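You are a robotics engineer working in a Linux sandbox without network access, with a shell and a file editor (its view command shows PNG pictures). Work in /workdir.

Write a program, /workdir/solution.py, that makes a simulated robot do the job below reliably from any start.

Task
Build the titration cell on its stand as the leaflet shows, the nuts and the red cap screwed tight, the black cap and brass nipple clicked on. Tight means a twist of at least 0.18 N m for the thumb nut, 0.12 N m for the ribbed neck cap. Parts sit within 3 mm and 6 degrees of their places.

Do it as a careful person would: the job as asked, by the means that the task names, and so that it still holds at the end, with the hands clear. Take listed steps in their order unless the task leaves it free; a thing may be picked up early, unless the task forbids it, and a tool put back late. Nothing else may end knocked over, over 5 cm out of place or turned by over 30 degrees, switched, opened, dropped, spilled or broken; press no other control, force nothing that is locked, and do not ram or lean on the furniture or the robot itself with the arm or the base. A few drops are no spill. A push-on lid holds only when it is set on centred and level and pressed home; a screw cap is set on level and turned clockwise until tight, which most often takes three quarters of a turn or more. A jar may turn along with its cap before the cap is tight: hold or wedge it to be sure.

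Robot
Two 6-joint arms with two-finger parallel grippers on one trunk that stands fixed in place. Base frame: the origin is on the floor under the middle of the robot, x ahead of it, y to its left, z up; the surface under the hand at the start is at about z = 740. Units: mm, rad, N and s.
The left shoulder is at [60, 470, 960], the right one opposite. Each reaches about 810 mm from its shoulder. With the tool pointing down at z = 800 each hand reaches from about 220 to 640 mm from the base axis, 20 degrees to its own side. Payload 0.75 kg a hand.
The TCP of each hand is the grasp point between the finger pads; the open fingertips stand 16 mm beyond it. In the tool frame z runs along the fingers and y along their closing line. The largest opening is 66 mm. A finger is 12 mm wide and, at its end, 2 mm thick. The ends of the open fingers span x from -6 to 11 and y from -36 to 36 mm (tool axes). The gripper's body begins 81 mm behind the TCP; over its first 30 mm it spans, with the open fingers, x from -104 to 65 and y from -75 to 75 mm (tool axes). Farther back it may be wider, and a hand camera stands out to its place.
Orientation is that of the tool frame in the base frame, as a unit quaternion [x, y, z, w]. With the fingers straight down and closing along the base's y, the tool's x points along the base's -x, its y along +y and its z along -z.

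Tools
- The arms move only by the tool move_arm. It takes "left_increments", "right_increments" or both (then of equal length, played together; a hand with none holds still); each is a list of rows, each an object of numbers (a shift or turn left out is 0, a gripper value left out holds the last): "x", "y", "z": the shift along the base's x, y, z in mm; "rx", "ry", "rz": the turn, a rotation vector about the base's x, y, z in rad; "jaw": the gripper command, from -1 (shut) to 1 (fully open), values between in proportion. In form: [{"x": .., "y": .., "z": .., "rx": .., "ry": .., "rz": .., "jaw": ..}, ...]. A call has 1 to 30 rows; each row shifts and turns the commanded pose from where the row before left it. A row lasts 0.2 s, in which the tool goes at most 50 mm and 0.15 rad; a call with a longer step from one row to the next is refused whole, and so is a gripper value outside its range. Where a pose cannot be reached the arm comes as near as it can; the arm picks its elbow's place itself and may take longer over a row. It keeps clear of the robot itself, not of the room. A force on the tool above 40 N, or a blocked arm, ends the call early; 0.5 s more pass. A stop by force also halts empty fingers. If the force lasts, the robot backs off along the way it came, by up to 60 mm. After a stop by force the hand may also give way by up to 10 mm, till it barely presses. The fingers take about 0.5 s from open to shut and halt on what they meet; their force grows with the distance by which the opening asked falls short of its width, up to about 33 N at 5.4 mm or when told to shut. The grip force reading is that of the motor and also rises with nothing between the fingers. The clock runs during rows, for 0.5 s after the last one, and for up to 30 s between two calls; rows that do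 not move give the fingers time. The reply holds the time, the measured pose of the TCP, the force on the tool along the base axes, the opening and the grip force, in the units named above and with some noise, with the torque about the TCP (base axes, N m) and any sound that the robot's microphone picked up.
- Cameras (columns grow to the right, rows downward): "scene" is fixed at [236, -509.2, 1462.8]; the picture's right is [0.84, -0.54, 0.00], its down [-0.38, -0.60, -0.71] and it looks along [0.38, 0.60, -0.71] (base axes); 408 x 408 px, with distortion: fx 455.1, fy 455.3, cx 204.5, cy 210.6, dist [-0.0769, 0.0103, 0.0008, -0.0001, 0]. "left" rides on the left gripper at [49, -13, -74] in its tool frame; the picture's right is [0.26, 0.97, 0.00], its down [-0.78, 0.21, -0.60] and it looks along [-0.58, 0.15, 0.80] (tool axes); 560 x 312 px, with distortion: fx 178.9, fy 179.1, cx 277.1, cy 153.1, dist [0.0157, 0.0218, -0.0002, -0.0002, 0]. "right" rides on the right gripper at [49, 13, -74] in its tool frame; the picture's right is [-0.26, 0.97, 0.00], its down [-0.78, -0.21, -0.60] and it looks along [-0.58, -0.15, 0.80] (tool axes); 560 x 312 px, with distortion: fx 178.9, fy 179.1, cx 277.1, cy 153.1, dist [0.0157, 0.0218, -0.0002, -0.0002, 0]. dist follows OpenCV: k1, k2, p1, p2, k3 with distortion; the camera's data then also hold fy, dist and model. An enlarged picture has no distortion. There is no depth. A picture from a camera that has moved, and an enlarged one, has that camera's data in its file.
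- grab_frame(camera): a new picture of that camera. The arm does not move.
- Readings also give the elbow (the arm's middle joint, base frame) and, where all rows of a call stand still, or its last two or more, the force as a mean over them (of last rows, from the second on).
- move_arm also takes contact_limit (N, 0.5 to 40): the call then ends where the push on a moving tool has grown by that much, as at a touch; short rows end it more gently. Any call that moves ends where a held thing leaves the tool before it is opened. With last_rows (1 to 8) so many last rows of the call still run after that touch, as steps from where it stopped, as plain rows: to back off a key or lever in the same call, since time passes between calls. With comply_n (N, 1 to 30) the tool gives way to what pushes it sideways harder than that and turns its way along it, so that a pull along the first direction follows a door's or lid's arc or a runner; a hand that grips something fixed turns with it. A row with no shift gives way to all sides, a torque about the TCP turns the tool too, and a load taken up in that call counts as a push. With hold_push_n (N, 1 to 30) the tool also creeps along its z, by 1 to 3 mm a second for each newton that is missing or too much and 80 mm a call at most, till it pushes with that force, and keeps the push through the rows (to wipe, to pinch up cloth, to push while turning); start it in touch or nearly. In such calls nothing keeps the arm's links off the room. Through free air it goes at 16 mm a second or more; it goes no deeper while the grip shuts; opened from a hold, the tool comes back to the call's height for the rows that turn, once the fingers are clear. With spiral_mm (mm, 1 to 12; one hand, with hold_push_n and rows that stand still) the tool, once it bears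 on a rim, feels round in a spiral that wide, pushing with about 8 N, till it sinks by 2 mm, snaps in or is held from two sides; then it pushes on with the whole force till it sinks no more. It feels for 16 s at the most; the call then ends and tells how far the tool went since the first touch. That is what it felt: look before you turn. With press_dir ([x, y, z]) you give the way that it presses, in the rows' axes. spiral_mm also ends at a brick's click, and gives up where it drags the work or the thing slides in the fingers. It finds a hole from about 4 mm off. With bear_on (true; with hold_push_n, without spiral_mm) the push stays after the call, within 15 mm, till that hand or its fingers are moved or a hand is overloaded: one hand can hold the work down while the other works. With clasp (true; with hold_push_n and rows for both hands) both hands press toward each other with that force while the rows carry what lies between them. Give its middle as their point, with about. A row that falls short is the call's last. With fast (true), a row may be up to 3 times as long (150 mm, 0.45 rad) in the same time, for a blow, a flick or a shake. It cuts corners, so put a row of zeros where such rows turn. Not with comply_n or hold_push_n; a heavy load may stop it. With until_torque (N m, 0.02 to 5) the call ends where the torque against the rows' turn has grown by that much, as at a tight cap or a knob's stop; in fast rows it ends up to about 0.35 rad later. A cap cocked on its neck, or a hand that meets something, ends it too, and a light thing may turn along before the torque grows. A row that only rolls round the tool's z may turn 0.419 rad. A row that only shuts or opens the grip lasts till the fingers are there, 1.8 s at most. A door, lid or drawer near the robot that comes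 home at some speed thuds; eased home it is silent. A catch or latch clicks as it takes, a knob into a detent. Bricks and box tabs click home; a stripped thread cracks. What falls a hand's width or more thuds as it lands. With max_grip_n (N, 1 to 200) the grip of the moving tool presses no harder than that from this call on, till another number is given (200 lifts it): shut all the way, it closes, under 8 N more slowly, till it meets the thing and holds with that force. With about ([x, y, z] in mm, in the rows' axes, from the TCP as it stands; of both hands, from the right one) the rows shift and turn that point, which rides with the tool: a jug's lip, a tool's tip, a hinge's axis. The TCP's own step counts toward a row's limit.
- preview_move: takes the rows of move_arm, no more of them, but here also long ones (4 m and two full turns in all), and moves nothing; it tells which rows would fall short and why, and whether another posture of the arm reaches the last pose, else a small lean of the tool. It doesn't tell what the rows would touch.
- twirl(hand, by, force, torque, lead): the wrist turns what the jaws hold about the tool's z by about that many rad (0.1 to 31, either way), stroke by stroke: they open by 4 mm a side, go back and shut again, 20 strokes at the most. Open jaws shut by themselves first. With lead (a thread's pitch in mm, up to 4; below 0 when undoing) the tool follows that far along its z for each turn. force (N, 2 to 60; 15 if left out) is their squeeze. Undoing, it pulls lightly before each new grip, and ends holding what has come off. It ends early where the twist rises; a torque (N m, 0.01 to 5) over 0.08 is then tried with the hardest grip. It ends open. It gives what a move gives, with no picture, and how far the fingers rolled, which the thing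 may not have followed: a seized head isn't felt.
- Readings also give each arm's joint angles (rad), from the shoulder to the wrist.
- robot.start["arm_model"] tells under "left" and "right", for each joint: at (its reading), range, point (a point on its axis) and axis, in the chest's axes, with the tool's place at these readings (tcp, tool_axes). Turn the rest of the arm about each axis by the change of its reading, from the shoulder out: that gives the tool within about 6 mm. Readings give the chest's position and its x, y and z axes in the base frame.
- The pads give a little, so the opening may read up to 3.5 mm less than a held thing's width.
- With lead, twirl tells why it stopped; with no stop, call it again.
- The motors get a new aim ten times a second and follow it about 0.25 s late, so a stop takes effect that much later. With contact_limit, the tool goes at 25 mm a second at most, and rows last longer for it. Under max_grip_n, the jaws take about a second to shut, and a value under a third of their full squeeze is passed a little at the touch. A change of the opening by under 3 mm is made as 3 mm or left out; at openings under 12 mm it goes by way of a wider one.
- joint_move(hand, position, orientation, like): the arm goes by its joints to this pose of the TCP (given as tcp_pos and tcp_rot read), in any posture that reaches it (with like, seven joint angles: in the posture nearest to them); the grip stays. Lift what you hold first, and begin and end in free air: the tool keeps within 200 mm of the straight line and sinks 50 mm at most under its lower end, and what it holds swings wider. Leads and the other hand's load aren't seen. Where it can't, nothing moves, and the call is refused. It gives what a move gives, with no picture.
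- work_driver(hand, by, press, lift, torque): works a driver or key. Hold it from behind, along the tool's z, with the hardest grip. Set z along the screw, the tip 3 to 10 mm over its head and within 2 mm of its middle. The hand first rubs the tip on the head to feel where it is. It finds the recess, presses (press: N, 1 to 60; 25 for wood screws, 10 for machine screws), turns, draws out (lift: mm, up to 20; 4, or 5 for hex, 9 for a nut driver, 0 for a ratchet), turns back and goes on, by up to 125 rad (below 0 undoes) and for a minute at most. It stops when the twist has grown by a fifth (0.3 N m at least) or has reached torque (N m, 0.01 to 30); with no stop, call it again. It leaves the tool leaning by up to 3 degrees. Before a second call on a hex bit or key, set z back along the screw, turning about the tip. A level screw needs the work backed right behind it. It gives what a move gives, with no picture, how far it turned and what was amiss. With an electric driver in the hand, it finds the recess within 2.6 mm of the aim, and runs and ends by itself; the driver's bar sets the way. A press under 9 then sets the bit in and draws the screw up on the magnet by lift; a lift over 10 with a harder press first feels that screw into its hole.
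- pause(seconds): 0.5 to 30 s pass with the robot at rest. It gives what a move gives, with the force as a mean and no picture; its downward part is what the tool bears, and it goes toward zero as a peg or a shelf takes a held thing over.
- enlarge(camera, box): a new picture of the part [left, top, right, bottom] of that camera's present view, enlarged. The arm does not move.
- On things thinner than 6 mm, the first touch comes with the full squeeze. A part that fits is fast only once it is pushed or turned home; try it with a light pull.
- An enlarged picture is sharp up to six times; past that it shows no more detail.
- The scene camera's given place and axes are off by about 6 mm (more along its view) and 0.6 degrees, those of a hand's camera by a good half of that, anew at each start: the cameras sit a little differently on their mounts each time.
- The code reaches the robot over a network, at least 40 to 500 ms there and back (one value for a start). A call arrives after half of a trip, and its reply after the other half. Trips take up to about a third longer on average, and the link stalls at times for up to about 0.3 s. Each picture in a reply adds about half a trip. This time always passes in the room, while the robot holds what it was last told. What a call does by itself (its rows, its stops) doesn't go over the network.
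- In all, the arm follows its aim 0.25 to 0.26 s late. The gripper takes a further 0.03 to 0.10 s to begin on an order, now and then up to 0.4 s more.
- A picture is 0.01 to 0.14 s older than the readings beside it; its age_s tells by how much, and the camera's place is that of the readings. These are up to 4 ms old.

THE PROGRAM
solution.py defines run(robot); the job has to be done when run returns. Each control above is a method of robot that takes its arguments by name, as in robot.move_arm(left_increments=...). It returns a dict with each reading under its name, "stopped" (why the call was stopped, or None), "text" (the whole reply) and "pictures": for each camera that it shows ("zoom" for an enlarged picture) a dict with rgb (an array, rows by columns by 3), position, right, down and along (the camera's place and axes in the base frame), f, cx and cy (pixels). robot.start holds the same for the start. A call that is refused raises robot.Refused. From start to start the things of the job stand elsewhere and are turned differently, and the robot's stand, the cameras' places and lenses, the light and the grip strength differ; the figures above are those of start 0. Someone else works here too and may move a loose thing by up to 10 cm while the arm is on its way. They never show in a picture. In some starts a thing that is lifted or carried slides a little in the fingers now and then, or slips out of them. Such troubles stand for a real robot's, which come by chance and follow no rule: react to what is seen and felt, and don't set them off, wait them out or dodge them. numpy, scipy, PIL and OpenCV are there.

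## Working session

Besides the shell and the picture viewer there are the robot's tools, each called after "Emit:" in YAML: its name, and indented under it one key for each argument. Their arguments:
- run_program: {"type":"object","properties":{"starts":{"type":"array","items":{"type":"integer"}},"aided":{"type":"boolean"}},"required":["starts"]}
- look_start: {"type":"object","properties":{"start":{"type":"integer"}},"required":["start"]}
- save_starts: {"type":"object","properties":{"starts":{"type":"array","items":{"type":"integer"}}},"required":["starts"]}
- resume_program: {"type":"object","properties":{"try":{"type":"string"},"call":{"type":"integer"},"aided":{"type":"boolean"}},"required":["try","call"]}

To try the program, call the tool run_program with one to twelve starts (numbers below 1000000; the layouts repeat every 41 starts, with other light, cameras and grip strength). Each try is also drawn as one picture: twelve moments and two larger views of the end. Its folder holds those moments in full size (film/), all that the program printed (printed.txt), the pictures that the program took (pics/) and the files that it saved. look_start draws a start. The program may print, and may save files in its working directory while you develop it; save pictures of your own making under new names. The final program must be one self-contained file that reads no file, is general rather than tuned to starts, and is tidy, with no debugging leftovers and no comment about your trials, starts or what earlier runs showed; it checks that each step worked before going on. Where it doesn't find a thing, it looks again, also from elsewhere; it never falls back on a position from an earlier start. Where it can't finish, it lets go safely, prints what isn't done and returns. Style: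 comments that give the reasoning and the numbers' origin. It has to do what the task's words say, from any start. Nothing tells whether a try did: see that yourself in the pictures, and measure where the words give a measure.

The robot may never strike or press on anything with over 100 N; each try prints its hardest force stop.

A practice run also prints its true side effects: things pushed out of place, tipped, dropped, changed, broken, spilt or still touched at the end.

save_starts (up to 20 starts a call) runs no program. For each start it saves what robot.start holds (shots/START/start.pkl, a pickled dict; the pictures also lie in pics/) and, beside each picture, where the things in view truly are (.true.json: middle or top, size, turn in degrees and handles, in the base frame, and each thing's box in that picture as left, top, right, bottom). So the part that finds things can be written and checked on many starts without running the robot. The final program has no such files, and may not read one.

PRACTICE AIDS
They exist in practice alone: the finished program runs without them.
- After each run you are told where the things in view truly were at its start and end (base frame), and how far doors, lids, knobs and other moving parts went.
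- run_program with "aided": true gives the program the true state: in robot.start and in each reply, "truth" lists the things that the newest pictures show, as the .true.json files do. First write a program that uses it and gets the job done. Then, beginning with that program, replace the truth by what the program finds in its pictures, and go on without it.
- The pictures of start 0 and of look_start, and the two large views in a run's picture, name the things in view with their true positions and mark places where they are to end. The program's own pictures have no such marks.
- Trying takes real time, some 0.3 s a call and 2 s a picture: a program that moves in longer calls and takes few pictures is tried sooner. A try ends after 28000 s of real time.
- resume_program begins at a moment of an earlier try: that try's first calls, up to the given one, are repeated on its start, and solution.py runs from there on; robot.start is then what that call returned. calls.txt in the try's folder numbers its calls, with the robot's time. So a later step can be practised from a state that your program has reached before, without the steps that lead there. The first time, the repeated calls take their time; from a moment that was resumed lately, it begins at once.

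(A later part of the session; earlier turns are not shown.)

Emit:
run_program:
  starts: [48,58,42,44,46,50,53,55]

```text
start 48: the program ran to its end; ended at 2467 s after 1416 calls; force stops 0; side effects: none; picture: runs/051_start48/film.png
truly, at the start (base frame, mm): cell stand middle [476.0, 52.0, 813.0], turned -86.0 degrees; cell cup middle [651.0, 153.0, 777.0], turned -70.0 degrees; cell gasket middle [409.0, 198.0, 745.0], turned -123.0 degrees; cell head middle [427.0, 414.0, 754.0], turned -68.0 degrees; spacer middle [539.0, -112.0, 784.0], turned -93.0 degrees; spacer middle [536.0, -167.0, 784.0], turned -93.0 degrees; small stir bar middle [533.0, -222.0, 756.0], turned -93.0 degrees; joint sleeve middle [484.0, -109.0, 754.0], turned -93.0 degrees; joint sleeve middle [481.0, -164.0, 754.0], turned -93.0 degrees; joint sleeve middle [478.0, -219.0, 754.0], turned -93.0 degrees; septum plug middle [475.0, -274.0, 751.0], turned -93.0 degrees; generator electrode middle [658.0, -130.0, 806.0], turned -93.0 degrees; indicator electrode middle [652.0, -230.0, 810.0], turned -93.0 degrees; gas inlet middle [661.0, -80.0, 807.0], turned -93.0 degrees; bead tube middle [655.0, -180.0, 848.0], turned -93.0 degrees; vent stopper middle [530.0, -277.0, 754.0], turned -93.0 degrees
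truly, at the end (base frame, mm): cell stand middle [375.0, 3.0, 813.0], turned -90.0 degrees; cell cup middle [375.0, 3.0, 817.0], turned -83.0 degrees; cell gasket middle [375.0, 4.0, 854.0], turned -141.0 degrees; cell head middle [374.0, 3.0, 873.0], turned -90.0 degrees; spacer middle [375.0, -52.0, 820.0], turned -77.0 degrees; small stir bar middle [375.0, 1.0, 788.0], turned 1.0 degrees; joint sleeve middle [391.0, -13.0, 872.0], turned -115.0 degrees; septum plug middle [492.0, 64.0, 746.0], turned -78.0 degrees; generator electrode middle [391.0, 21.0, 859.0], turned -67.0 degrees; indicator electrode middle [392.0, -13.0, 862.0], turned -86.0 degrees; gas inlet middle [357.0, 20.0, 859.0], turned -96.0 degrees; bead tube middle [391.0, 21.0, 928.0], turned -63.0 degrees; vent stopper middle [392.0, 21.0, 959.0], turned -34.0 degrees; thumb nut middle [375.0, -52.0, 881.0], turned -13.0 degrees; thumb nut middle [375.0, 58.0, 881.0], turned -135.0 degrees; ribbed neck cap middle [358.0, -13.0, 887.0], turned 74.0 degrees
The titration cell is built.

start 58: the program ran to its end; ended at 2338 s after 1280 calls; force stops 0; side effects: none; picture: runs/051_start58/film.png
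truly, at the start (base frame, mm): cell stand middle [513.0, 78.0, 813.0], turned -92.0 degrees; cell cup middle [608.0, 243.0, 777.0], turned -78.0 degrees; cell gasket middle [332.0, 127.0, 745.0], turned -63.0 degrees; cell head middle [481.0, 365.0, 754.0], turned -83.0 degrees; spacer middle [503.0, -100.0, 784.0], turned -108.0 degrees; spacer middle [486.0, -153.0, 784.0], turned -108.0 degrees; small stir bar middle [469.0, -205.0, 756.0], turned -108.0 degrees; joint sleeve middle [451.0, -84.0, 754.0], turned -108.0 degrees; joint sleeve middle [434.0, -136.0, 754.0], turned -108.0 degrees; joint sleeve middle [417.0, -188.0, 754.0], turned -108.0 degrees; septum plug middle [400.0, -241.0, 751.0], turned -108.0 degrees; generator electrode middle [606.0, -142.0, 806.0], turned -78.0 degrees; indicator electrode middle [627.0, -240.0, 810.0], turned -78.0 degrees; gas inlet middle [595.0, -93.0, 807.0], turned -78.0 degrees; bead tube middle [616.0, -191.0, 848.0], turned -78.0 degrees; vent stopper middle [452.0, -257.0, 754.0], turned -108.0 degrees
truly, at the end (base frame, mm): cell stand middle [407.0, 105.0, 813.0], turned -100.0 degrees; cell cup middle [408.0, 104.0, 817.0], turned -32.0 degrees; cell gasket middle [408.0, 103.0, 854.0], turned -36.0 degrees; cell head middle [408.0, 104.0, 873.0], turned -100.0 degrees; spacer middle [398.0, 51.0, 820.0], turned -48.0 degrees; joint sleeve middle [422.0, 85.0, 872.0], turned 155.0 degrees; joint sleeve middle [394.0, 123.0, 872.0], turned -14.0 degrees; septum plug middle [388.0, 91.0, 886.0], turned -27.0 degrees; generator electrode middle [428.0, 119.0, 859.0], turned -12.0 degrees; indicator electrode middle [422.0, 85.0, 862.0], turned -45.0 degrees; gas inlet middle [394.0, 123.0, 859.0],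 turned -30.0 degrees; bead tube middle [428.0, 119.0, 928.0], turned -4.0 degrees; vent stopper middle [427.0, 118.0, 959.0], turned -22.0 degrees; thumb nut middle [417.0, 159.0, 881.0], turned -148.0 degrees; thumb nut middle [398.0, 51.0, 881.0], turned -175.0 degrees; ribbed neck cap middle [389.0, 91.0, 887.0], turned 152.0 degrees
The titration cell is built.

start 42: the program ran to its end; ended at 1727 s after 1145 calls; force stops 0; side effects: none; picture: runs/051_start42/film.png
truly, at the start (base frame, mm): cell stand middle [447.0, 98.0, 813.0], turned -92.0 degrees; cell cup middle [583.0, 144.0, 777.0], turned -68.0 degrees; cell gasket middle [412.0, 250.0, 745.0], turned -103.0 degrees; cell head middle [463.0, 417.0, 754.0], turned -85.0 degrees; spacer middle [475.0, -70.0, 784.0], turned -107.0 degrees; spacer middle [460.0, -123.0, 784.0], turned -107.0 degrees; small stir bar middle [444.0, -176.0, 756.0], turned -107.0 degrees; joint sleeve middle [422.0, -55.0, 754.0], turned -107.0 degrees; joint sleeve middle [407.0, -108.0, 754.0], turned -107.0 degrees; joint sleeve middle [391.0, -160.0, 754.0], turned -107.0 degrees; septum plug middle [376.0, -213.0, 751.0], turned -107.0 degrees; generator electrode middle [644.0, -132.0, 806.0], turned -105.0 degrees; indicator electrode middle [618.0, -228.0, 810.0], turned -105.0 degrees; gas inlet middle [657.0, -84.0, 807.0], turned -105.0 degrees; bead tube middle [631.0, -180.0, 848.0], turned -105.0 degrees; vent stopper middle [428.0, -229.0, 754.0], turned -107.0 degrees
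truly, at the end (base frame, mm): cell stand middle [391.0, 92.0, 813.0], turned -90.0 degrees; cell cup middle [390.0, 92.0, 817.0], turned -92.0 degrees; cell gasket middle [391.0, 91.0, 854.0], turned -122.0 degrees; cell head middle [391.0, 92.0, 873.0], turned -90.0 degrees; spacer middle [391.0, 38.0, 820.0], turned -135.0 degrees; joint sleeve middle [408.0, 75.0, 872.0], turned 135.0 degrees; joint sleeve middle [408.0, 108.0, 872.0], turned -106.0 degrees; joint sleeve middle [375.0, 109.0, 872.0], turned -105.0 degrees; septum plug middle [374.0, 75.0, 886.0], turned -143.0 degrees; generator electrode middle [408.0, 108.0, 859.0], turned -40.0 degrees; indicator electrode middle [408.0, 75.0, 862.0], turned -151.0 degrees; gas inlet middle [375.0, 109.0, 859.0], turned -66.0 degrees; bead tube middle [409.0, 108.0, 928.0], turned -98.0 degrees; vent stopper middle [408.0, 107.0, 959.0], turned -136.0 degrees; thumb nut middle [391.0, 37.0, 881.0], turned 149.0 degrees; thumb nut middle [391.0, 147.0, 881.0], turned -162.0 degrees
The titration cell is built.

start 44: the program ran to its end; ended at 1957 s after 1160 calls; force stops 0; side effects: none; picture: runs/051_start44/film.png
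truly, at the start (base frame, mm): cell stand middle [468.0, 82.0, 813.0], turned -81.0 degrees; cell cup middle [644.0, 215.0, 777.0], turned -90.0 degrees; cell gasket middle [483.0, 231.0, 745.0], turned -86.0 degrees; cell head middle [483.0, 368.0, 754.0], turned -92.0 degrees; spacer middle [444.0, -84.0, 784.0], turned -55.0 degrees; spacer middle [476.0, -129.0, 784.0], turned -55.0 degrees; small stir bar middle [508.0, -174.0, 756.0], turned -55.0 degrees; joint sleeve middle [400.0, -116.0, 754.0], turned -55.0 degrees; joint sleeve middle [431.0, -161.0, 754.0], turned -55.0 degrees; joint sleeve middle [463.0, -206.0, 754.0], turned -55.0 degrees; septum plug middle [495.0, -250.0, 751.0], turned -55.0 degrees; generator electrode middle [652.0, -124.0, 806.0], turned -98.0 degrees; indicator electrode middle [639.0, -223.0, 810.0], turned -98.0 degrees; gas inlet middle [659.0, -74.0, 807.0], turned -98.0 degrees; bead tube middle [645.0, -173.0, 848.0], turned -98.0 degrees; vent stopper middle [540.0, -219.0, 754.0], turned -55.0 degrees
truly, at the end (base frame, mm): cell stand middle [385.0, 91.0, 813.0], turned -87.0 degrees; cell cup middle [385.0, 91.0, 817.0], turned -114.0 degrees; cell gasket middle [385.0, 90.0, 854.0], turned -109.0 degrees; cell head middle [386.0, 91.0, 873.0], turned -87.0 degrees; spacer middle [382.0, 146.0, 820.0], turned -7.0 degrees; spacer middle [388.0, 36.0, 820.0], turned -42.0 degrees; joint sleeve middle [404.0, 76.0, 872.0], turned -132.0 degrees; joint sleeve middle [401.0, 109.0, 872.0], turned 12.0 degrees; joint sleeve middle [369.0, 107.0, 872.0], turned 43.0 degrees; septum plug middle [370.0, 73.0, 886.0], turned 18.0 degrees; generator electrode middle [401.0, 109.0, 859.0], turned -53.0 degrees; indicator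 electrode middle [404.0, 75.0, 862.0], turned -88.0 degrees; gas inlet middle [369.0, 107.0, 859.0], turned -56.0 degrees; bead tube middle [401.0, 109.0, 928.0], turned -53.0 degrees; vent stopper middle [401.0, 109.0, 959.0], turned 21.0 degrees; thumb nut middle [388.0, 36.0, 881.0], turned -127.0 degrees
The titration cell is built.

start 46: the program ran to its end; ended at 1824 s after 1065 calls; force stops 0; side effects: none; picture: runs/051_start46/film.png
truly, at the start (base frame, mm): cell stand middle [463.0, 68.0, 813.0], turned -90.0 degrees; cell cup middle [646.0, 153.0, 777.0], turned -100.0 degrees; cell gasket middle [435.0, 214.0, 745.0], turned -118.0 degrees; cell head middle [474.0, 420.0, 754.0], turned -111.0 degrees; spacer middle [509.0, -66.0, 784.0], turned -87.0 degrees; spacer middle [513.0, -121.0, 784.0], turned -87.0 degrees; small stir bar middle [516.0, -176.0, 756.0], turned -87.0 degrees; joint sleeve middle [455.0, -69.0, 754.0], turned -87.0 degrees; joint sleeve middle [458.0, -124.0, 754.0], turned -87.0 degrees; joint sleeve middle [461.0, -179.0, 754.0], turned -87.0 degrees; septum plug middle [464.0, -234.0, 751.0], turned -87.0 degrees; generator electrode middle [635.0, -172.0, 806.0], turned -91.0 degrees; indicator electrode middle [632.0, -272.0, 810.0], turned -91.0 degrees; gas inlet middle [636.0, -122.0, 807.0], turned -91.0 degrees; bead tube middle [633.0, -222.0, 848.0], turned -91.0 degrees; vent stopper middle [519.0, -231.0, 754.0], turned -87.0 degrees
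truly, at the end (base frame, mm): cell stand middle [383.0, 84.0, 813.0], turned -88.0 degrees; cell cup middle [384.0, 85.0, 817.0], turned -94.0 degrees; cell gasket middle [384.0, 85.0, 854.0], turned -130.0 degrees; cell head middle [383.0, 84.0, 873.0], turned -88.0 degrees; spacer middle [385.0, 30.0, 820.0], turned -69.0 degrees; joint sleeve middle [400.0, 68.0, 872.0], turned 173.0 degrees; joint sleeve middle [400.0, 101.0, 872.0], turned -16.0 degrees; joint sleeve middle [367.0, 100.0, 872.0], turned 9.0 degrees; septum plug middle [367.0, 67.0, 886.0], turned -17.0 degrees; generator electrode middle [400.0, 102.0, 859.0], turned -37.0 degrees; indicator electrode middle [400.0, 68.0, 862.0], turned -116.0 degrees; gas inlet middle [367.0, 100.0, 859.0], turned -62.0 degrees; bead tube middle [400.0, 102.0, 928.0], turned -42.0 degrees; vent stopper middle [399.0, 102.0, 959.0], turned -13.0 degrees; thumb nut middle [381.0, 139.0, 881.0], turned -169.0 degrees; thumb nut middle [385.0, 29.0, 881.0], turned -169.0 degrees
The titration cell is built.

start 50: the program ran to its end; ended at 1861 s after 1006 calls; force stops 0; side effects: none; picture: runs/051_start50/film.png
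truly, at the start (base frame, mm): cell stand middle [457.0, 66.0, 813.0], turned -102.0 degrees; cell cup middle [616.0, 172.0, 777.0], turned -65.0 degrees; cell gasket middle [344.0, 223.0, 745.0], turned -81.0 degrees; cell head middle [471.0, 370.0, 754.0], turned -116.0 degrees; spacer middle [540.0, -120.0, 784.0], turned -111.0 degrees; spacer middle [520.0, -171.0, 784.0], turned -111.0 degrees; small stir bar middle [500.0, -222.0, 756.0], turned -111.0 degrees; joint sleeve middle [489.0, -100.0, 754.0], turned -111.0 degrees; joint sleeve middle [469.0, -151.0, 754.0], turned -111.0 degrees; joint sleeve middle [449.0, -202.0, 754.0], turned -111.0 degrees; septum plug middle [429.0, -254.0, 751.0], turned -111.0 degrees; generator electrode middle [632.0, -154.0, 806.0], turned -86.0 degrees; indicator electrode middle [639.0, -254.0, 810.0], turned -86.0 degrees; gas inlet middle [628.0, -104.0, 807.0], turned -86.0 degrees; bead tube middle [635.0, -204.0, 848.0], turned -86.0 degrees; vent stopper middle [480.0, -274.0, 754.0], turned -111.0 degrees
truly, at the end (base frame, mm): cell stand middle [381.0, 29.0, 813.0], turned -95.0 degrees; cell cup middle [381.0, 29.0, 817.0], turned -87.0 degrees; cell gasket middle [381.0, 29.0, 854.0], turned -94.0 degrees; cell head middle [381.0, 29.0, 873.0], turned -95.0 degrees; spacer middle [377.0, -26.0, 820.0], turned -90.0 degrees; joint sleeve middle [396.0, 11.0, 872.0], turned -153.0 degrees; joint sleeve middle [399.0, 44.0, 872.0], turned -68.0 degrees; joint sleeve middle [365.0, 47.0, 872.0], turned -110.0 degrees; septum plug middle [363.0, 14.0, 886.0], turned -86.0 degrees; generator electrode middle [399.0, 45.0, 859.0], turned -47.0 degrees; indicator electrode middle [396.0, 10.0, 862.0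], turned -76.0 degrees; gas inlet middle [365.0, 47.0, 859.0], turned -61.0 degrees; bead tube middle [400.0, 45.0, 928.0], turned -54.0 degrees; vent stopper middle [399.0, 45.0, 959.0], turned -134.0 degrees; thumb nut middle [386.0, 84.0, 881.0], turned -163.0 degrees; thumb nut middle [377.0, -26.0, 881.0], turned -166.0 degrees
The titration cell is built.

start 53: the program ran to its end; ended at 1387 s after 877 calls; force stops 0; side effects: none; picture: runs/051_start53/film.png
truly, at the start (base frame, mm): cell stand middle [527.0, 90.0, 813.0], turned -96.0 degrees; cell cup middle [665.0, 119.0, 777.0], turned -78.0 degrees; cell gasket middle [374.0, 184.0, 745.0], turned -88.0 degrees; cell head middle [403.0, 375.0, 754.0], turned -64.0 degrees; spacer middle [479.0, -100.0, 784.0], turned -67.0 degrees; spacer middle [500.0, -150.0, 784.0], turned -67.0 degrees; small stir bar middle [522.0, -201.0, 756.0], turned -67.0 degrees; joint sleeve middle [428.0, -121.0, 754.0], turned -67.0 degrees; joint sleeve middle [450.0, -172.0, 754.0], turned -67.0 degrees; joint sleeve middle [471.0, -223.0, 754.0], turned -67.0 degrees; septum plug middle [492.0, -273.0, 751.0], turned -67.0 degrees; generator electrode middle [663.0, -113.0, 806.0], turned -90.0 degrees; indicator electrode middle [664.0, -213.0, 810.0], turned -90.0 degrees; gas inlet middle [663.0, -63.0, 807.0], turned -90.0 degrees; bead tube middle [664.0, -163.0, 848.0], turned -90.0 degrees; vent stopper middle [543.0, -252.0, 754.0], turned -67.0 degrees
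truly, at the end (base frame, mm): cell stand middle [366.0, 3.0, 813.0], turned -100.0 degrees; cell cup middle [367.0, 3.0, 817.0], turned -59.0 degrees; cell gasket middle [367.0, 2.0, 854.0], turned -108.0 degrees; cell head middle [366.0, 3.0, 873.0], turned -100.0 degrees; spacer middle [376.0, 57.0, 820.0], turned -23.0 degrees; spacer middle [356.0, -51.0, 820.0], turned -49.0 degrees; small stir bar middle [367.0, 2.0, 788.0], turned 173.0 degrees; joint sleeve middle [380.0, -16.0, 872.0], turned -145.0 degrees; joint sleeve middle [386.0, 17.0, 872.0], turned -53.0 degrees; joint sleeve middle [353.0, 21.0, 872.0], turned -27.0 degrees; septum plug middle [347.0, -11.0, 886.0], turned -35.0 degrees; generator electrode middle [386.0, 17.0, 859.0], turned -28.0 degrees; indicator electrode middle [380.0, -16.0, 862.0], turned -80.0 degrees; gas inlet middle [663.0, -64.0, 807.0], turned -90.0 degrees; bead tube middle [663.0, -163.0, 848.0], turned -90.0 degrees; vent stopper middle [543.0, -253.0, 754.0], turned -67.0 degrees
Stopped, because no hand can bring the gas inlet to its place. Not fitted: stopper, black cap, nipple, gas inlet, bead tube.

start 55: the program ran to its end; ended at 2010 s after 1131 calls; force stops 0; side effects: none; picture: runs/051_start55/film.png
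truly, at the start (base frame, mm): cell stand middle [472.0, 69.0, 813.0], turned -114.0 degrees; cell cup middle [653.0, 122.0, 777.0], turned -54.0 degrees; cell gasket middle [474.0, 234.0, 745.0], turned -83.0 degrees; cell head middle [422.0, 389.0, 754.0], turned -111.0 degrees; spacer middle [551.0, -109.0, 784.0], turned -90.0 degrees; spacer middle [552.0, -164.0, 784.0], turned -90.0 degrees; small stir bar middle [552.0, -219.0, 756.0], turned -90.0 degrees; joint sleeve middle [496.0, -109.0, 754.0], turned -90.0 degrees; joint sleeve middle [497.0, -164.0, 754.0], turned -90.0 degrees; joint sleeve middle [497.0, -219.0, 754.0], turned -90.0 degrees; septum plug middle [497.0, -274.0, 751.0], turned -90.0 degrees; generator electrode middle [651.0, -110.0, 806.0], turned -83.0 degrees; indicator electrode middle [664.0, -209.0, 810.0], turned -83.0 degrees; gas inlet middle [645.0, -60.0, 807.0], turned -83.0 degrees; bead tube middle [657.0, -159.0, 848.0], turned -83.0 degrees; vent stopper middle [552.0, -274.0, 754.0], turned -90.0 degrees
truly, at the end (base frame, mm): cell stand middle [410.0, 99.0, 813.0], turned -116.0 degrees; cell cup middle [410.0, 98.0, 817.0], turned -94.0 degrees; cell gasket middle [411.0, 98.0, 854.0], turned -113.0 degrees; cell head middle [410.0, 99.0, 873.0], turned -116.0 degrees; spacer middle [386.0, 50.0, 820.0], turned -52.0 degrees; joint sleeve middle [418.0, 77.0, 872.0], turned 19.0 degrees; joint sleeve middle [432.0, 107.0, 872.0], turned -41.0 degrees; joint sleeve middle [403.0, 121.0, 872.0], turned -11.0 degrees; septum plug middle [388.0, 92.0, 886.0], turned 17.0 degrees; generator electrode middle [432.0, 108.0, 859.0], turned -43.0 degrees; indicator electrode middle [418.0, 77.0, 862.0], turned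 1.0 degrees; gas inlet middle [403.0, 121.0, 859.0], turned -70.0 degrees; bead tube middle [431.0, 108.0, 928.0], turned -42.0 degrees; vent stopper middle [432.0, 108.0, 959.0], turned 1.0 degrees; thumb nut middle [434.0, 148.0, 881.0], turned -168.0 degrees; thumb nut middle [386.0, 49.0, 881.0], turned 145.0 degrees
The titration cell is built.
```

```bash
cd /workdir; ls runs/051_start48 | head; ls runs/051_start48/pics | wc -l; head -5 runs/051_start48/calls.txt | cut -c1-250; ls runs/051_start48/pics | sed -n '1,6p'; cat src/50_vision.py
```

```text
calls.txt
film
film.png
pics
printed.txt
solution.py
558
1 0.9 s joint_move
2 2.0 s joint_move
3 5.4 s move_arm
4 8.9 s move_arm
5 9.2 s enlarge
000_left.json
000_left.png
000_right.json
000_right.png
000_scene.json
000_scene.png


# ----------------------------------------------------------------------------
# Seeing: the outlines of known solids are laid on the edges of a picture.
# ----------------------------------------------------------------------------

# An edge counts by half where the colour changes by this much to a pixel,
# which is about three times the cameras' grain after smoothing.
EDGE = 4.0
# A hand's camera aims along this line above its picture's middle, clear of the fingers.
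SIGHT = unit([0, -0.45, 1])
# The corners of the part of the bench that the hands can work on.
BENCH = (230, -330), (790, 560)


class Camera(Frame):
    def __init__(self, robot, belief, name, arms, arm=None):
        picture = robot.start["pictures"][name]
        p, R = self.given(picture)
        # The spreads are the task's figures for how the mounts differ.
        spread = [6, 6, 8, 0.01, 0.01, 0.01]
        if arm:
            p0, R0, _, _ = arm.chain(arm.q)
            p, R, spread = (p - p0) @ R0, R0.T @ R, [3, 3, 3, 0.006, 0.006, 0.006]
        super().__init__(belief, arm, p, R, spread)
        self.robot, self.name, self.arms, self.mount = robot, name, arms, (p, R)
        self.lens = picture["f"], np.array([picture["cx"], picture["cy"]]), picture["dist"][:2]
        self.size = np.array(picture["rgb"].shape[1::-1])

    @staticmethod
    def given(picture):
        axes = np.array([picture["right"], picture["down"], picture["along"]]).T
        return np.array(picture["position"], float), Rotation.from_matrix(axes).as_matrix()

    def pixels(self, P, pose=None):
        """Where points lie in the whole, distorted picture."""
        (p, R), (f, centre, (k1, k2)) = pose or self.pose(), self.lens
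        X = (P - p) @ R
        x = np.clip(X[..., :2] / np.maximum(X[..., 2:], 1), -3, 3)
        rr = np.minimum((x * x).sum(-1, keepdims=True), 3)
        return f * x * (1 + k1 * rr + k2 * rr * rr) + centre

    def shoot(self, P=None, margin=0.0):
        """A view enlarged round the points and a margin (mm), or else the whole."""
        low, high = np.zeros(2), self.size.astype(float)
        if P is not None:
            u = np.clip(self.pixels(P), 0, self.size)
            extra = margin * self.lens[0] / norm(P.mean(0) - self.pose()[0])
            # Beyond six times a picture shows no more.
            half = self.size * np.clip(((np.ptp(u, axis=0) + 2 * extra) / self.size).max(), 1 / 6, 1) / 2
            middle = np.clip((u.min(0) + u.max(0)) / 2, half, self.size - half)
            low, high = np.maximum(middle - half, 0), np.minimum(middle + half, self.size)
        picture = self.robot.enlarge(camera=self.name, box=[*low.tolist(), *high.tolist()])["pictures"]["zoom"]
        if self.parent:
            # The arm may have crept since it was read; the picture tells by how much.
            p, R = self.given(picture)
            R = R @ self.mount[1].T
            self.parent.q = self.parent.sharpened(self.parent.q, p - R @ self.mount[0], R)
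        return View(self, picture)


class View:
    """An undistorted picture."""

    def __init__(self, camera, picture):
        self.camera, self.f = camera, picture["f"]
        self.centre = np.array([picture["cx"], picture["cy"]])
        self.image = cv2.GaussianBlur(picture["rgb"].astype(np.float32), (0, 0), 0.8)
        self.size = np.array(self.image.shape[1::-1])
        self.hands = [body for arm in camera.arms for body in arm.bodies()[:2 if arm is camera.parent else None]]
        self.maps = None
        self.refresh()

    def refresh(self):
        self.eye, self.axes = self.camera.pose()

    def project(self, P):
        X = (P - self.eye) @ self.axes
        return self.f * X[..., :2] / np.maximum(X[..., 2:], 1e-3) + self.centre

    def hit(self, u, z):
        """Where the sight lines through pixels come down to the height z."""
        rays = (u - self.centre) / self.f @ self.axes.T[:2] + self.axes[:, 2]
        return self.eye + rays * ((z - self.eye[2]) / np.minimum(rays[..., 2], -0.1))[..., None]

    def scale(self):
        """Pixels to a mm on the bench."""
        return self.f / norm(self.hit(self.size / 2, TABLE) - self.eye)

    def inside(self, u, margin=3):
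        return ((u > margin) & (u < self.size - 1 - margin)).all(-1)

    def across(self, P, T):
        """The direction, in the picture, across edges with these tangents."""
        return unit(self.project(P + 0.05 * T) - self.project(P))[..., ::-1] * [1, -1]

    def rates(self, P, n, about):
        """How a shift, and a turn round `about`, move the points along n (px)."""
        X = (P - self.eye) @ self.axes
        g = (np.c_[n, -(n * X[:, :2]).sum(1) / X[:, 2]] * self.f / X[:, 2:]) @ self.axes.T
        return np.c_[g, np.cross(P - about, g)]

    def outline(self, body, blockers, margin=3):
        """Those edge points of a body that the camera can see, 6 px apart."""
        P, T, N = body.edges(self.eye, max(6 * norm(body.middle - self.eye) / self.f, 0.8))
        seen = np.flatnonzero(self.inside(self.project(P), margin))
        # Tested a hair off the surface, and toward the eye where one solid meets another.
        test = P + 0.05 * N + 0.8 * unit(self.eye - P)
        for blocker in [body] + blockers:
            seen = seen[~blocker.hides(self.eye, test[seen])]
        return P[seen], T[seen]

    def peaks(self, u, n, reach):
        """Offsets and strengths (0 to 1) of the edges crossed by short lines along n."""
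        s = np.arange(-reach - 2, reach + 3, dtype=np.float32)
        profile = 0
        for k in (-2.5, 0, 2.5):
            at = ((u + k * n[:, ::-1] * [1, -1])[:, None] + s[:, None] * n[:, None]).astype(np.float32)
            profile = profile + cv2.remap(self.image, at[..., 0], at[..., 1], cv2.INTER_LINEAR,
                                          borderMode=cv2.BORDER_REPLICATE)
        slope = norm(profile[:, 2:] - profile[:, :-2]) / 6
        a, b, c = slope[:, :-2], slope[:, 1:-1], slope[:, 2:]
        top = (b >= a) & (b > c) & (b > 0.3 * EDGE)
        offsets = s[2:-2] + np.where(top, 0.5 * (a - c) / np.minimum(a - 2 * b + c, -1e-6), 0)
        return offsets, np.where(top, b * b / (b * b + EDGE ** 2), 0)

    def edge_maps(self):
        """At half size, for each of 12 directions: how much an edge stands out there."""
        if self.maps is None:
            small = cv2.resize(self.image, None, fx=0.5, fy=0.5, interpolation=cv2.INTER_AREA)
            gx, gy = (cv2.Sobel(small, cv2.CV_32F, *d) / 16 for d in ((1, 0), (0, 1)))
            xx, xy, yy = (gx * gx).sum(2), (gx * gy).sum(2), (gy * gy).sum(2)
            total, maps = xx + yy + 1e-6, []
            for angle in np.arange(12) * np.pi / 6:
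                along = np.clip(((xx - yy) * np.cos(angle) + 2 * xy * np.sin(angle)) / total, 0, 1)
                m = (along ** 3 * total / (total + EDGE ** 2)).astype(np.float32)
                m = cv2.GaussianBlur(cv2.dilate(m, np.ones((2, 2))), (0, 0), 1.0)
                maps.append(m - 0.7 * cv2.blur(m, (15, 15)))
            self.maps = np.array(maps)
        return self.maps

    def tints(self):
        """Red and blue against green, and brightness (of less weight: it goes with
        the light), as logarithms of their ratios to the bench top. That takes out
        the camera's cast; the top is the pale thing that fills most of a view."""
        ratios = np.log((self.image + 10) / (np.percentile(self.image, 70, (0, 1)) + 10))
        return ratios @ np.array([[1, -1, 0], [0, -1, 1], [0.133, 0.133, 0.133]], np.float32).T

    def blobs(self, colour, radius, blockers, shelves):
        """Patches about so wide that have this colour or, with no colour given, any edges:
        their strength, their pixel and the height of the top that they lie on. That is the
        bench's or a shelf's (a body and a block of it); other blockers are left out."""
        if colour is None:
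            mask = self.edge_maps().max(0).clip(0)
        else:
            mask = (norm(self.tints()[::2, ::2] - colour) < 0.45 * norm(colour)).astype(np.float32)
        v, u = 2 * np.mgrid[0:mask.shape[0]:2, 0:mask.shape[1]:2]
        pixels, floor = np.c_[u.ravel(), v.ravel()], np.full(u.size, TABLE)
        for body, block in shelves:
            top = body.p[2] + block.middle[2] + block.half[2]
            floor[(block.distance(body.local(self.hit(pixels, top))) < 1) & (floor < top)] = top
        P = self.hit(pixels, floor + 1.5)
        taken = ((P[:, :2] < BENCH[0]) | (P[:, :2] > BENCH[1])).any(1)
        for blocker in blockers:
            taken |= blocker.hides(self.eye, P)
        floor, square = floor.reshape(u.shape), np.ones((3, 3))
        taken = cv2.dilate(taken.reshape(u.shape).astype(np.uint8), square) | (
            cv2.morphologyEx(floor, cv2.MORPH_GRADIENT, square) > 1)
        mask = mask * (1 - cv2.resize(taken, mask.shape[::-1]))
        size = radius * self.scale() / 2
        inner, outer = (cv2.GaussianBlur(mask, (0, 0), k * size, borderType=cv2.BORDER_CONSTANT) for k in (0.7, 1.6))
        strength = inner - outer
        tops = np.argwhere((strength == cv2.dilate(strength, np.ones((7, 7)))) & (strength > 0.015))
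        return [(strength[y, x], 2.0 * np.array([x, y]), floor[y // 2, x // 2]) for y, x in tops]

    def shifts(self, P, T, reach, count):
        """The best few shifts (px) of an outline, each with its score."""
        maps, half, skip = self.edge_maps(), int(reach / 2) + 1, max(1, len(P) // 250)
        P, T = P[::skip], T[::skip]
        directions = np.round(bearing(self.across(P, T).T) / np.pi * 12).astype(int) % 12
        score = np.zeros((2 * half + 1, 2 * half + 1), np.float32)
        for (x, y), d in zip(np.round((self.project(P) - 0.5) / 2).astype(int) - half, directions):
            x0, y0 = max(x, 0), max(y, 0)
            part = maps[d, y0:max(y + 2 * half + 1, 0), x0:max(x + 2 * half + 1, 0)]
            score[y0 - y:y0 - y + part.shape[0], x0 - x:x0 - x + part.shape[1]] += part
        best = []
        for _ in range(count):
            y, x = np.unravel_index(score.argmax(), score.shape)
            best.append((score[y, x] / len(P), 2.0 * np.array([x - half, y - half])))
            score[max(y - 3, 0):y + 4, max(x - 3, 0):x + 4] = -np.inf
        return best


class Fit:
    """Moves things, as far as what is known allows, onto the edges of one view."""

    def __init__(self, view, things, blockers):
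        self.view, self.things, self.blockers = view, things, blockers
        self.bodies = [thing.body() for thing in things]
        self.A = np.vstack([thing.jacobian(body.middle) - view.camera.jacobian(body.middle)
                            for thing, body in zip(things, self.bodies)])
        # The models are a little off too: by 0.06 mm, and 0.2 % in size, hence in depth.
        self.prior = self.A @ things[0].belief.cov @ self.A.T
        for i, body in enumerate(self.bodies):
            ray = 0.002 * (body.middle - view.eye)
            self.prior[6 * i:6 * i + 6, 6 * i:6 * i + 6] += (
                np.diag([0.06] * 3 + [0.1 / body.size] * 3) ** 2 + np.pad(np.outer(ray, ray), (0, 3)))
        self.twist, self.information, self.support, self.count = None, None, None, None

    def outlines(self, twist, margin=3):
        bodies = [b.moved(x, b.middle) for b, x in zip(self.bodies, twist.reshape(-1, 6))]
        return [self.view.outline(b, [o for o in bodies if o is not b] + self.blockers, margin)
                for b in bodies]

    def starts(self, count):
        """First guesses: where a search finds the first thing and those that go with it."""
        view, middle, size = self.view, self.bodies[0].middle, len(self.prior)
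        together = [i for i, thing in enumerate(self.things) if thing.rides_on(self.things[0])]
        outlines = self.outlines(np.zeros(size), -100)
        P, T = (np.vstack(a) for a in zip(*[outlines[i] for i in together]))
        if len(P) < 8:
            return [np.zeros(size)]
        # What is uncertain splits into shifts of the outline, which are searched
        # all at once, and changes of its shape, which are tried one by one.
        G = np.pad(view.rates(np.array([P.mean(0)] * 2), np.eye(2), middle), ((0, 0), (0, size - 6)))
        spread = G @ self.prior @ G.T
        gain = np.linalg.solve(spread, G @ self.prior).T
        reach = 3 * np.sqrt(np.linalg.eigvalsh(spread)[1])
        values, vectors = np.linalg.eigh(self.prior - gain @ G @ self.prior)
        root = vectors * np.sqrt(np.maximum(values, 0))
        _, change, modes = np.linalg.svd(view.rates(P, view.across(P, T), middle) @ root[:6] / len(P) ** 0.5, False)
        levels = [np.linspace(-1, 1, 2 * n + 1) * 2.4 * n / (n + 0.5) for n in np.minimum(
            (change[:3] / 2.2).astype(int), (5, 2, 1))]
        found = []
        for level in itertools.product(*levels):
            twist = root @ modes[:3].T @ level
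            if norm(level) < 2.7:
                outlines = self.outlines(twist, -reach / 2)
                P, T = (np.vstack(a) for a in zip(*[outlines[i] for i in together]))
                for score, shift in view.shifts(P, T, reach + 2, count) if len(P) > 7 else ():
                    found.append((score, twist + gain @ shift))
        found.sort(key=lambda f: -f[0])
        return [twist for _, twist in found[:count]] or [np.zeros(size)]

    def refine(self, twist, blurs):
        """Each point is drawn to the edges near it, `near` shrinking from round to round."""
        view, stiffness, size = self.view, np.linalg.inv(self.prior), len(self.prior)
        for blur in blurs:
            outlines = self.outlines(twist)
            owner = np.concatenate([np.full(len(P), i) for i, (P, _) in enumerate(outlines)])
            count = np.bincount(owner, minlength=len(outlines))
            if len(owner) < 8:
                return twist, np.zeros((size, size)), 0.0 * count, count
            P, T = (np.vstack(a) for a in zip(*outlines))
            n, J, step = view.across(P, T), np.zeros((len(P), size)), np.zeros(size)
            offsets, strengths = view.peaks(view.project(P), n, int(3 * blur) + 2)
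            for i, body in enumerate(self.bodies):
                mine = owner == i
                J[mine, 6 * i:6 * i + 6] = view.rates(P[mine], n[mine], body.middle + twist[6 * i:6 * i + 3])
            for _ in range(6):
                pull = strengths * np.exp(-0.5 * ((offsets - (J @ step)[:, None]) / blur) ** 2)
                total = pull.sum(1)
                weight = total / (total + 0.25)
                # Neighbouring points err together, so each counts for a quarter.
                weighted = J.T * weight / (4 * blur ** 2)
                information = weighted @ J
                step = np.linalg.solve(information + stiffness,
                                       weighted @ ((pull * offsets).sum(1) / (total + 1e-9)) - stiffness @ twist)
            twist = twist + step
        support = np.bincount(owner, weight, len(count)) / np.maximum(count, 1)
        return twist, information, support / [thing.kind.bold for thing in self.things], count

    def run(self, count=3):
        def merit(result):
            twist, _, support, points = result
            return support @ points / (points.sum() + 10) - 0.002 * twist @ np.linalg.solve(self.prior, twist)

        self.twist, self.information, self.support, self.count = max(
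            (self.refine(twist, (5, 2.5, 1.4, 0.9)) for twist in self.starts(count)), key=merit)
        return self

    def accept(self):
        self.things[0].belief.update(self.A, self.prior, self.twist, self.information)
```

View /workdir/runs/051_start48/film.png

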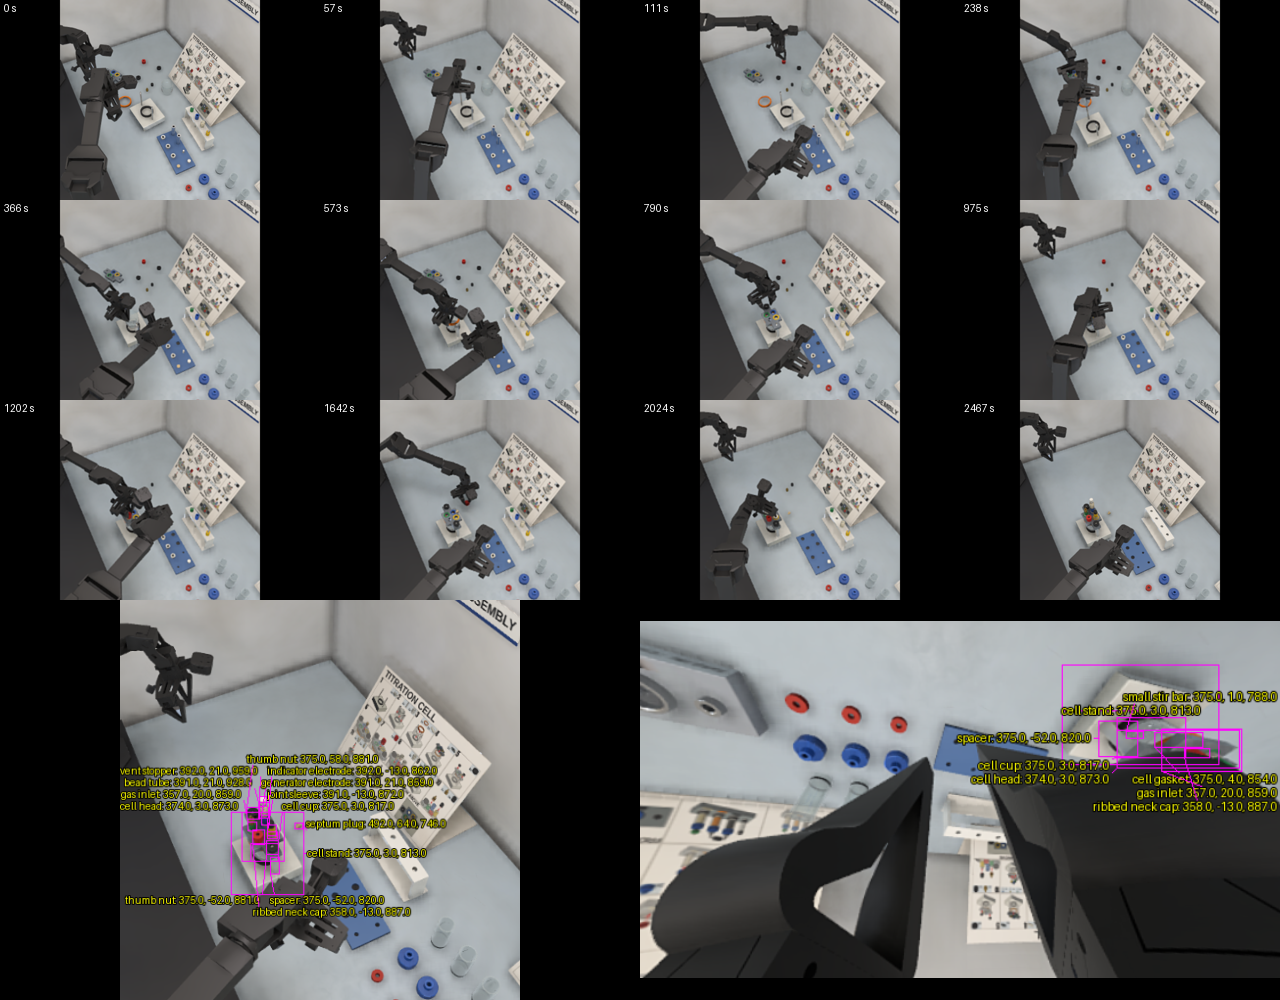

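```bash
cd /workdir; cat dev/mont.py | head -20; ls runs/051_start48/pics/*.png | sed -n '1,8p;150,156p'; cat runs/051_start48/pics/$(ls runs/051_start48/pics | grep zoom.json | sed -n 100p) | head -c 700; awk '$2>1050 && $2<1700 && /enlarge/' runs/051_start48/calls.txt | awk '{printf "%s@%d ",$1,$2}'; echo; grep -c enlarge runs/051_start48/calls.txt;  awk '$2<=1050 && /enlarge/' runs/051_start48/calls.txt | wc -l
```

```text
import sys,glob
from PIL import Image, ImageDraw
def mont(fs,cols=3,scale=1.0,out='/tmp/m.png'):
    ims=[Image.open(f).convert('RGB') if isinstance(f,str) else Image.fromarray(f) for f in fs]
    w=int(max(i.width for i in ims)*scale); h=int(max(i.height for i in ims)*scale)
    W=Image.new('RGB',(w*cols,h*((len(ims)+cols-1)//cols)))
    for k,(i,f) in enumerate(zip(ims,fs)):
        i=i.resize((int(i.width*scale),int(i.height*scale)),Image.LANCZOS)
        if isinstance(f,str): ImageDraw.Draw(i).text((2,2),f.split('/')[-1][:-4],fill=(255,255,0))
        W.paste(i,((k%cols)*w,(k//cols)*h))
    W.save(out)
if __name__=='__main__':
    d=sys.argv[1]
    if d=='last': d=sorted(glob.glob('/workdir/runs/*'))[-1]
    fs=sorted(glob.glob(d+'/pics/*.png'),key=lambda f:int(f.split('/')[-1].split('_')[0]))
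    sel=sys.argv[2]
    if ':' in sel: a,b=map(int,sel.split(':')); fs=[f for f in fs if a<=int(f.split('/')[-1].split('_')[0])<=b]
    else: n=list(map(int,sel.split(','))); fs=[f for f in fs if int(f.split('/')[-1].split('_')[0]) in n]
    mont(fs,int(sys.argv[3]) if len(sys.argv)>3 else 3,float(sys.argv[4]) if len(sys.argv)>4 else 1)
runs/051_start48/pics/000_left.png
runs/051_start48/pics/000_right.png
runs/051_start48/pics/000_scene.png
runs/051_start48/pics/006_zoom.png
runs/051_start48/pics/009_zoom.png
runs/051_start48/pics/012_zoom.png
runs/051_start48/pics/016_zoom.png
runs/051_start48/pics/019_zoom.png
runs/051_start48/pics/322_zoom.png
runs/051_start48/pics/325_zoom.png
runs/051_start48/pics/327_zoom.png
runs/051_start48/pics/339_zoom.png
runs/051_start48/pics/340_zoom.png
runs/051_start48/pics/353_zoom.png
runs/051_start48/pics/354_zoom.png
{"position": [529.8, 244.9, 834.8], "right": [0.2092, 0.9774, -0.0302], "down": [0.542, -0.0903, 0.8355], "along": [0.814, -0.1911, -0.5486], "f": 738.3, "cx": 255.6, "cy": 404.6, "age_s": 0.035}557@1070 559@1073 562@1084 564@1086 574@1107 575@1108 586@1121 587@1122 590@1132 592@1134 603@1156 604@1157 611@1165 612@1165 619@1173 620@1174 627@1182 628@1183 635@1190 636@1191 643@1199 644@1199 650@1206 651@1207 659@1216 660@1216 666@1223 667@1224 673@1230 674@1231 680@1238 681@1239 687@1245 688@1246 694@1252 695@1253 702@1261 703@1262 712@1273 713@1274 717@1283 718@1284 722@1295 723@1296 731@1305 732@1306 742@1318 743@1319 751@1328 752@1328 768@1348 769@1349 772@1356 775@1365 777@1369 779@1376 781@1380 783@1383 785@1390 787@1393 800@1419 801@1420 814@1435 815@1436 820@1450 831@1468 842@1486 846@1499 849@1507 851@1515 864@1535 875@1553 886@1571 889@1580 891@1583 893@1588 895@1594 897@1599 899@1601 902@1621 904@1623 913@1638 924@1651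 927@1660 929@1662 942@1688 943@1689 
276
112
```

```bash
cd /workdir; python3 dev/mont.py runs/051_start48 575,576,587,588,603,604,605,612,613,651,652,703,704,713,714,718,719,723,724,732,733,743,744,752,753,769,770,773,776,778,780,782,784,786,788,801,802,815,816,821,832,843,847,850,852 6 0.38; python3 -c "
from PIL import Image; print(Image.open('/tmp/m.png').size)"
```

```text
(1272, 354)
```

View /tmp/m.png

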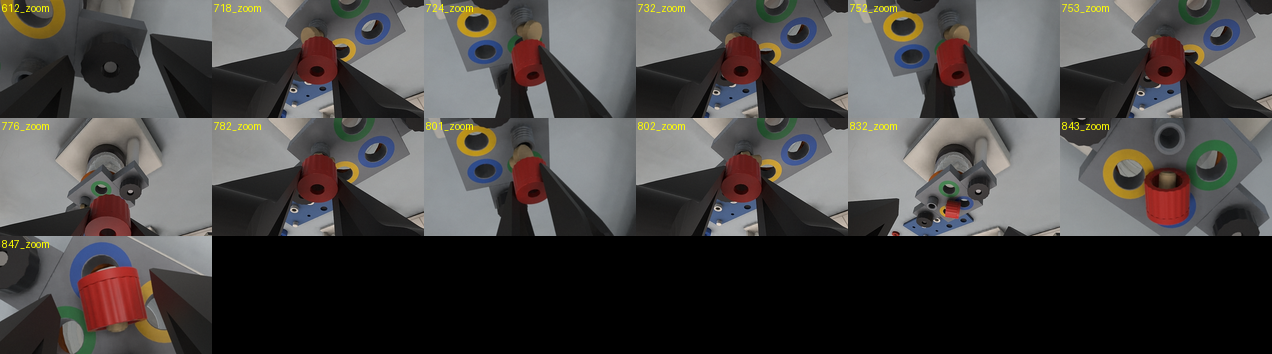

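```bash
cd /workdir; python3 dev/mont.py runs/051_start48 630:835 8 0.3; python3 -c "
from PIL import Image; print(Image.open('/tmp/m.png').size)"
```

```text
(1344, 651)
```

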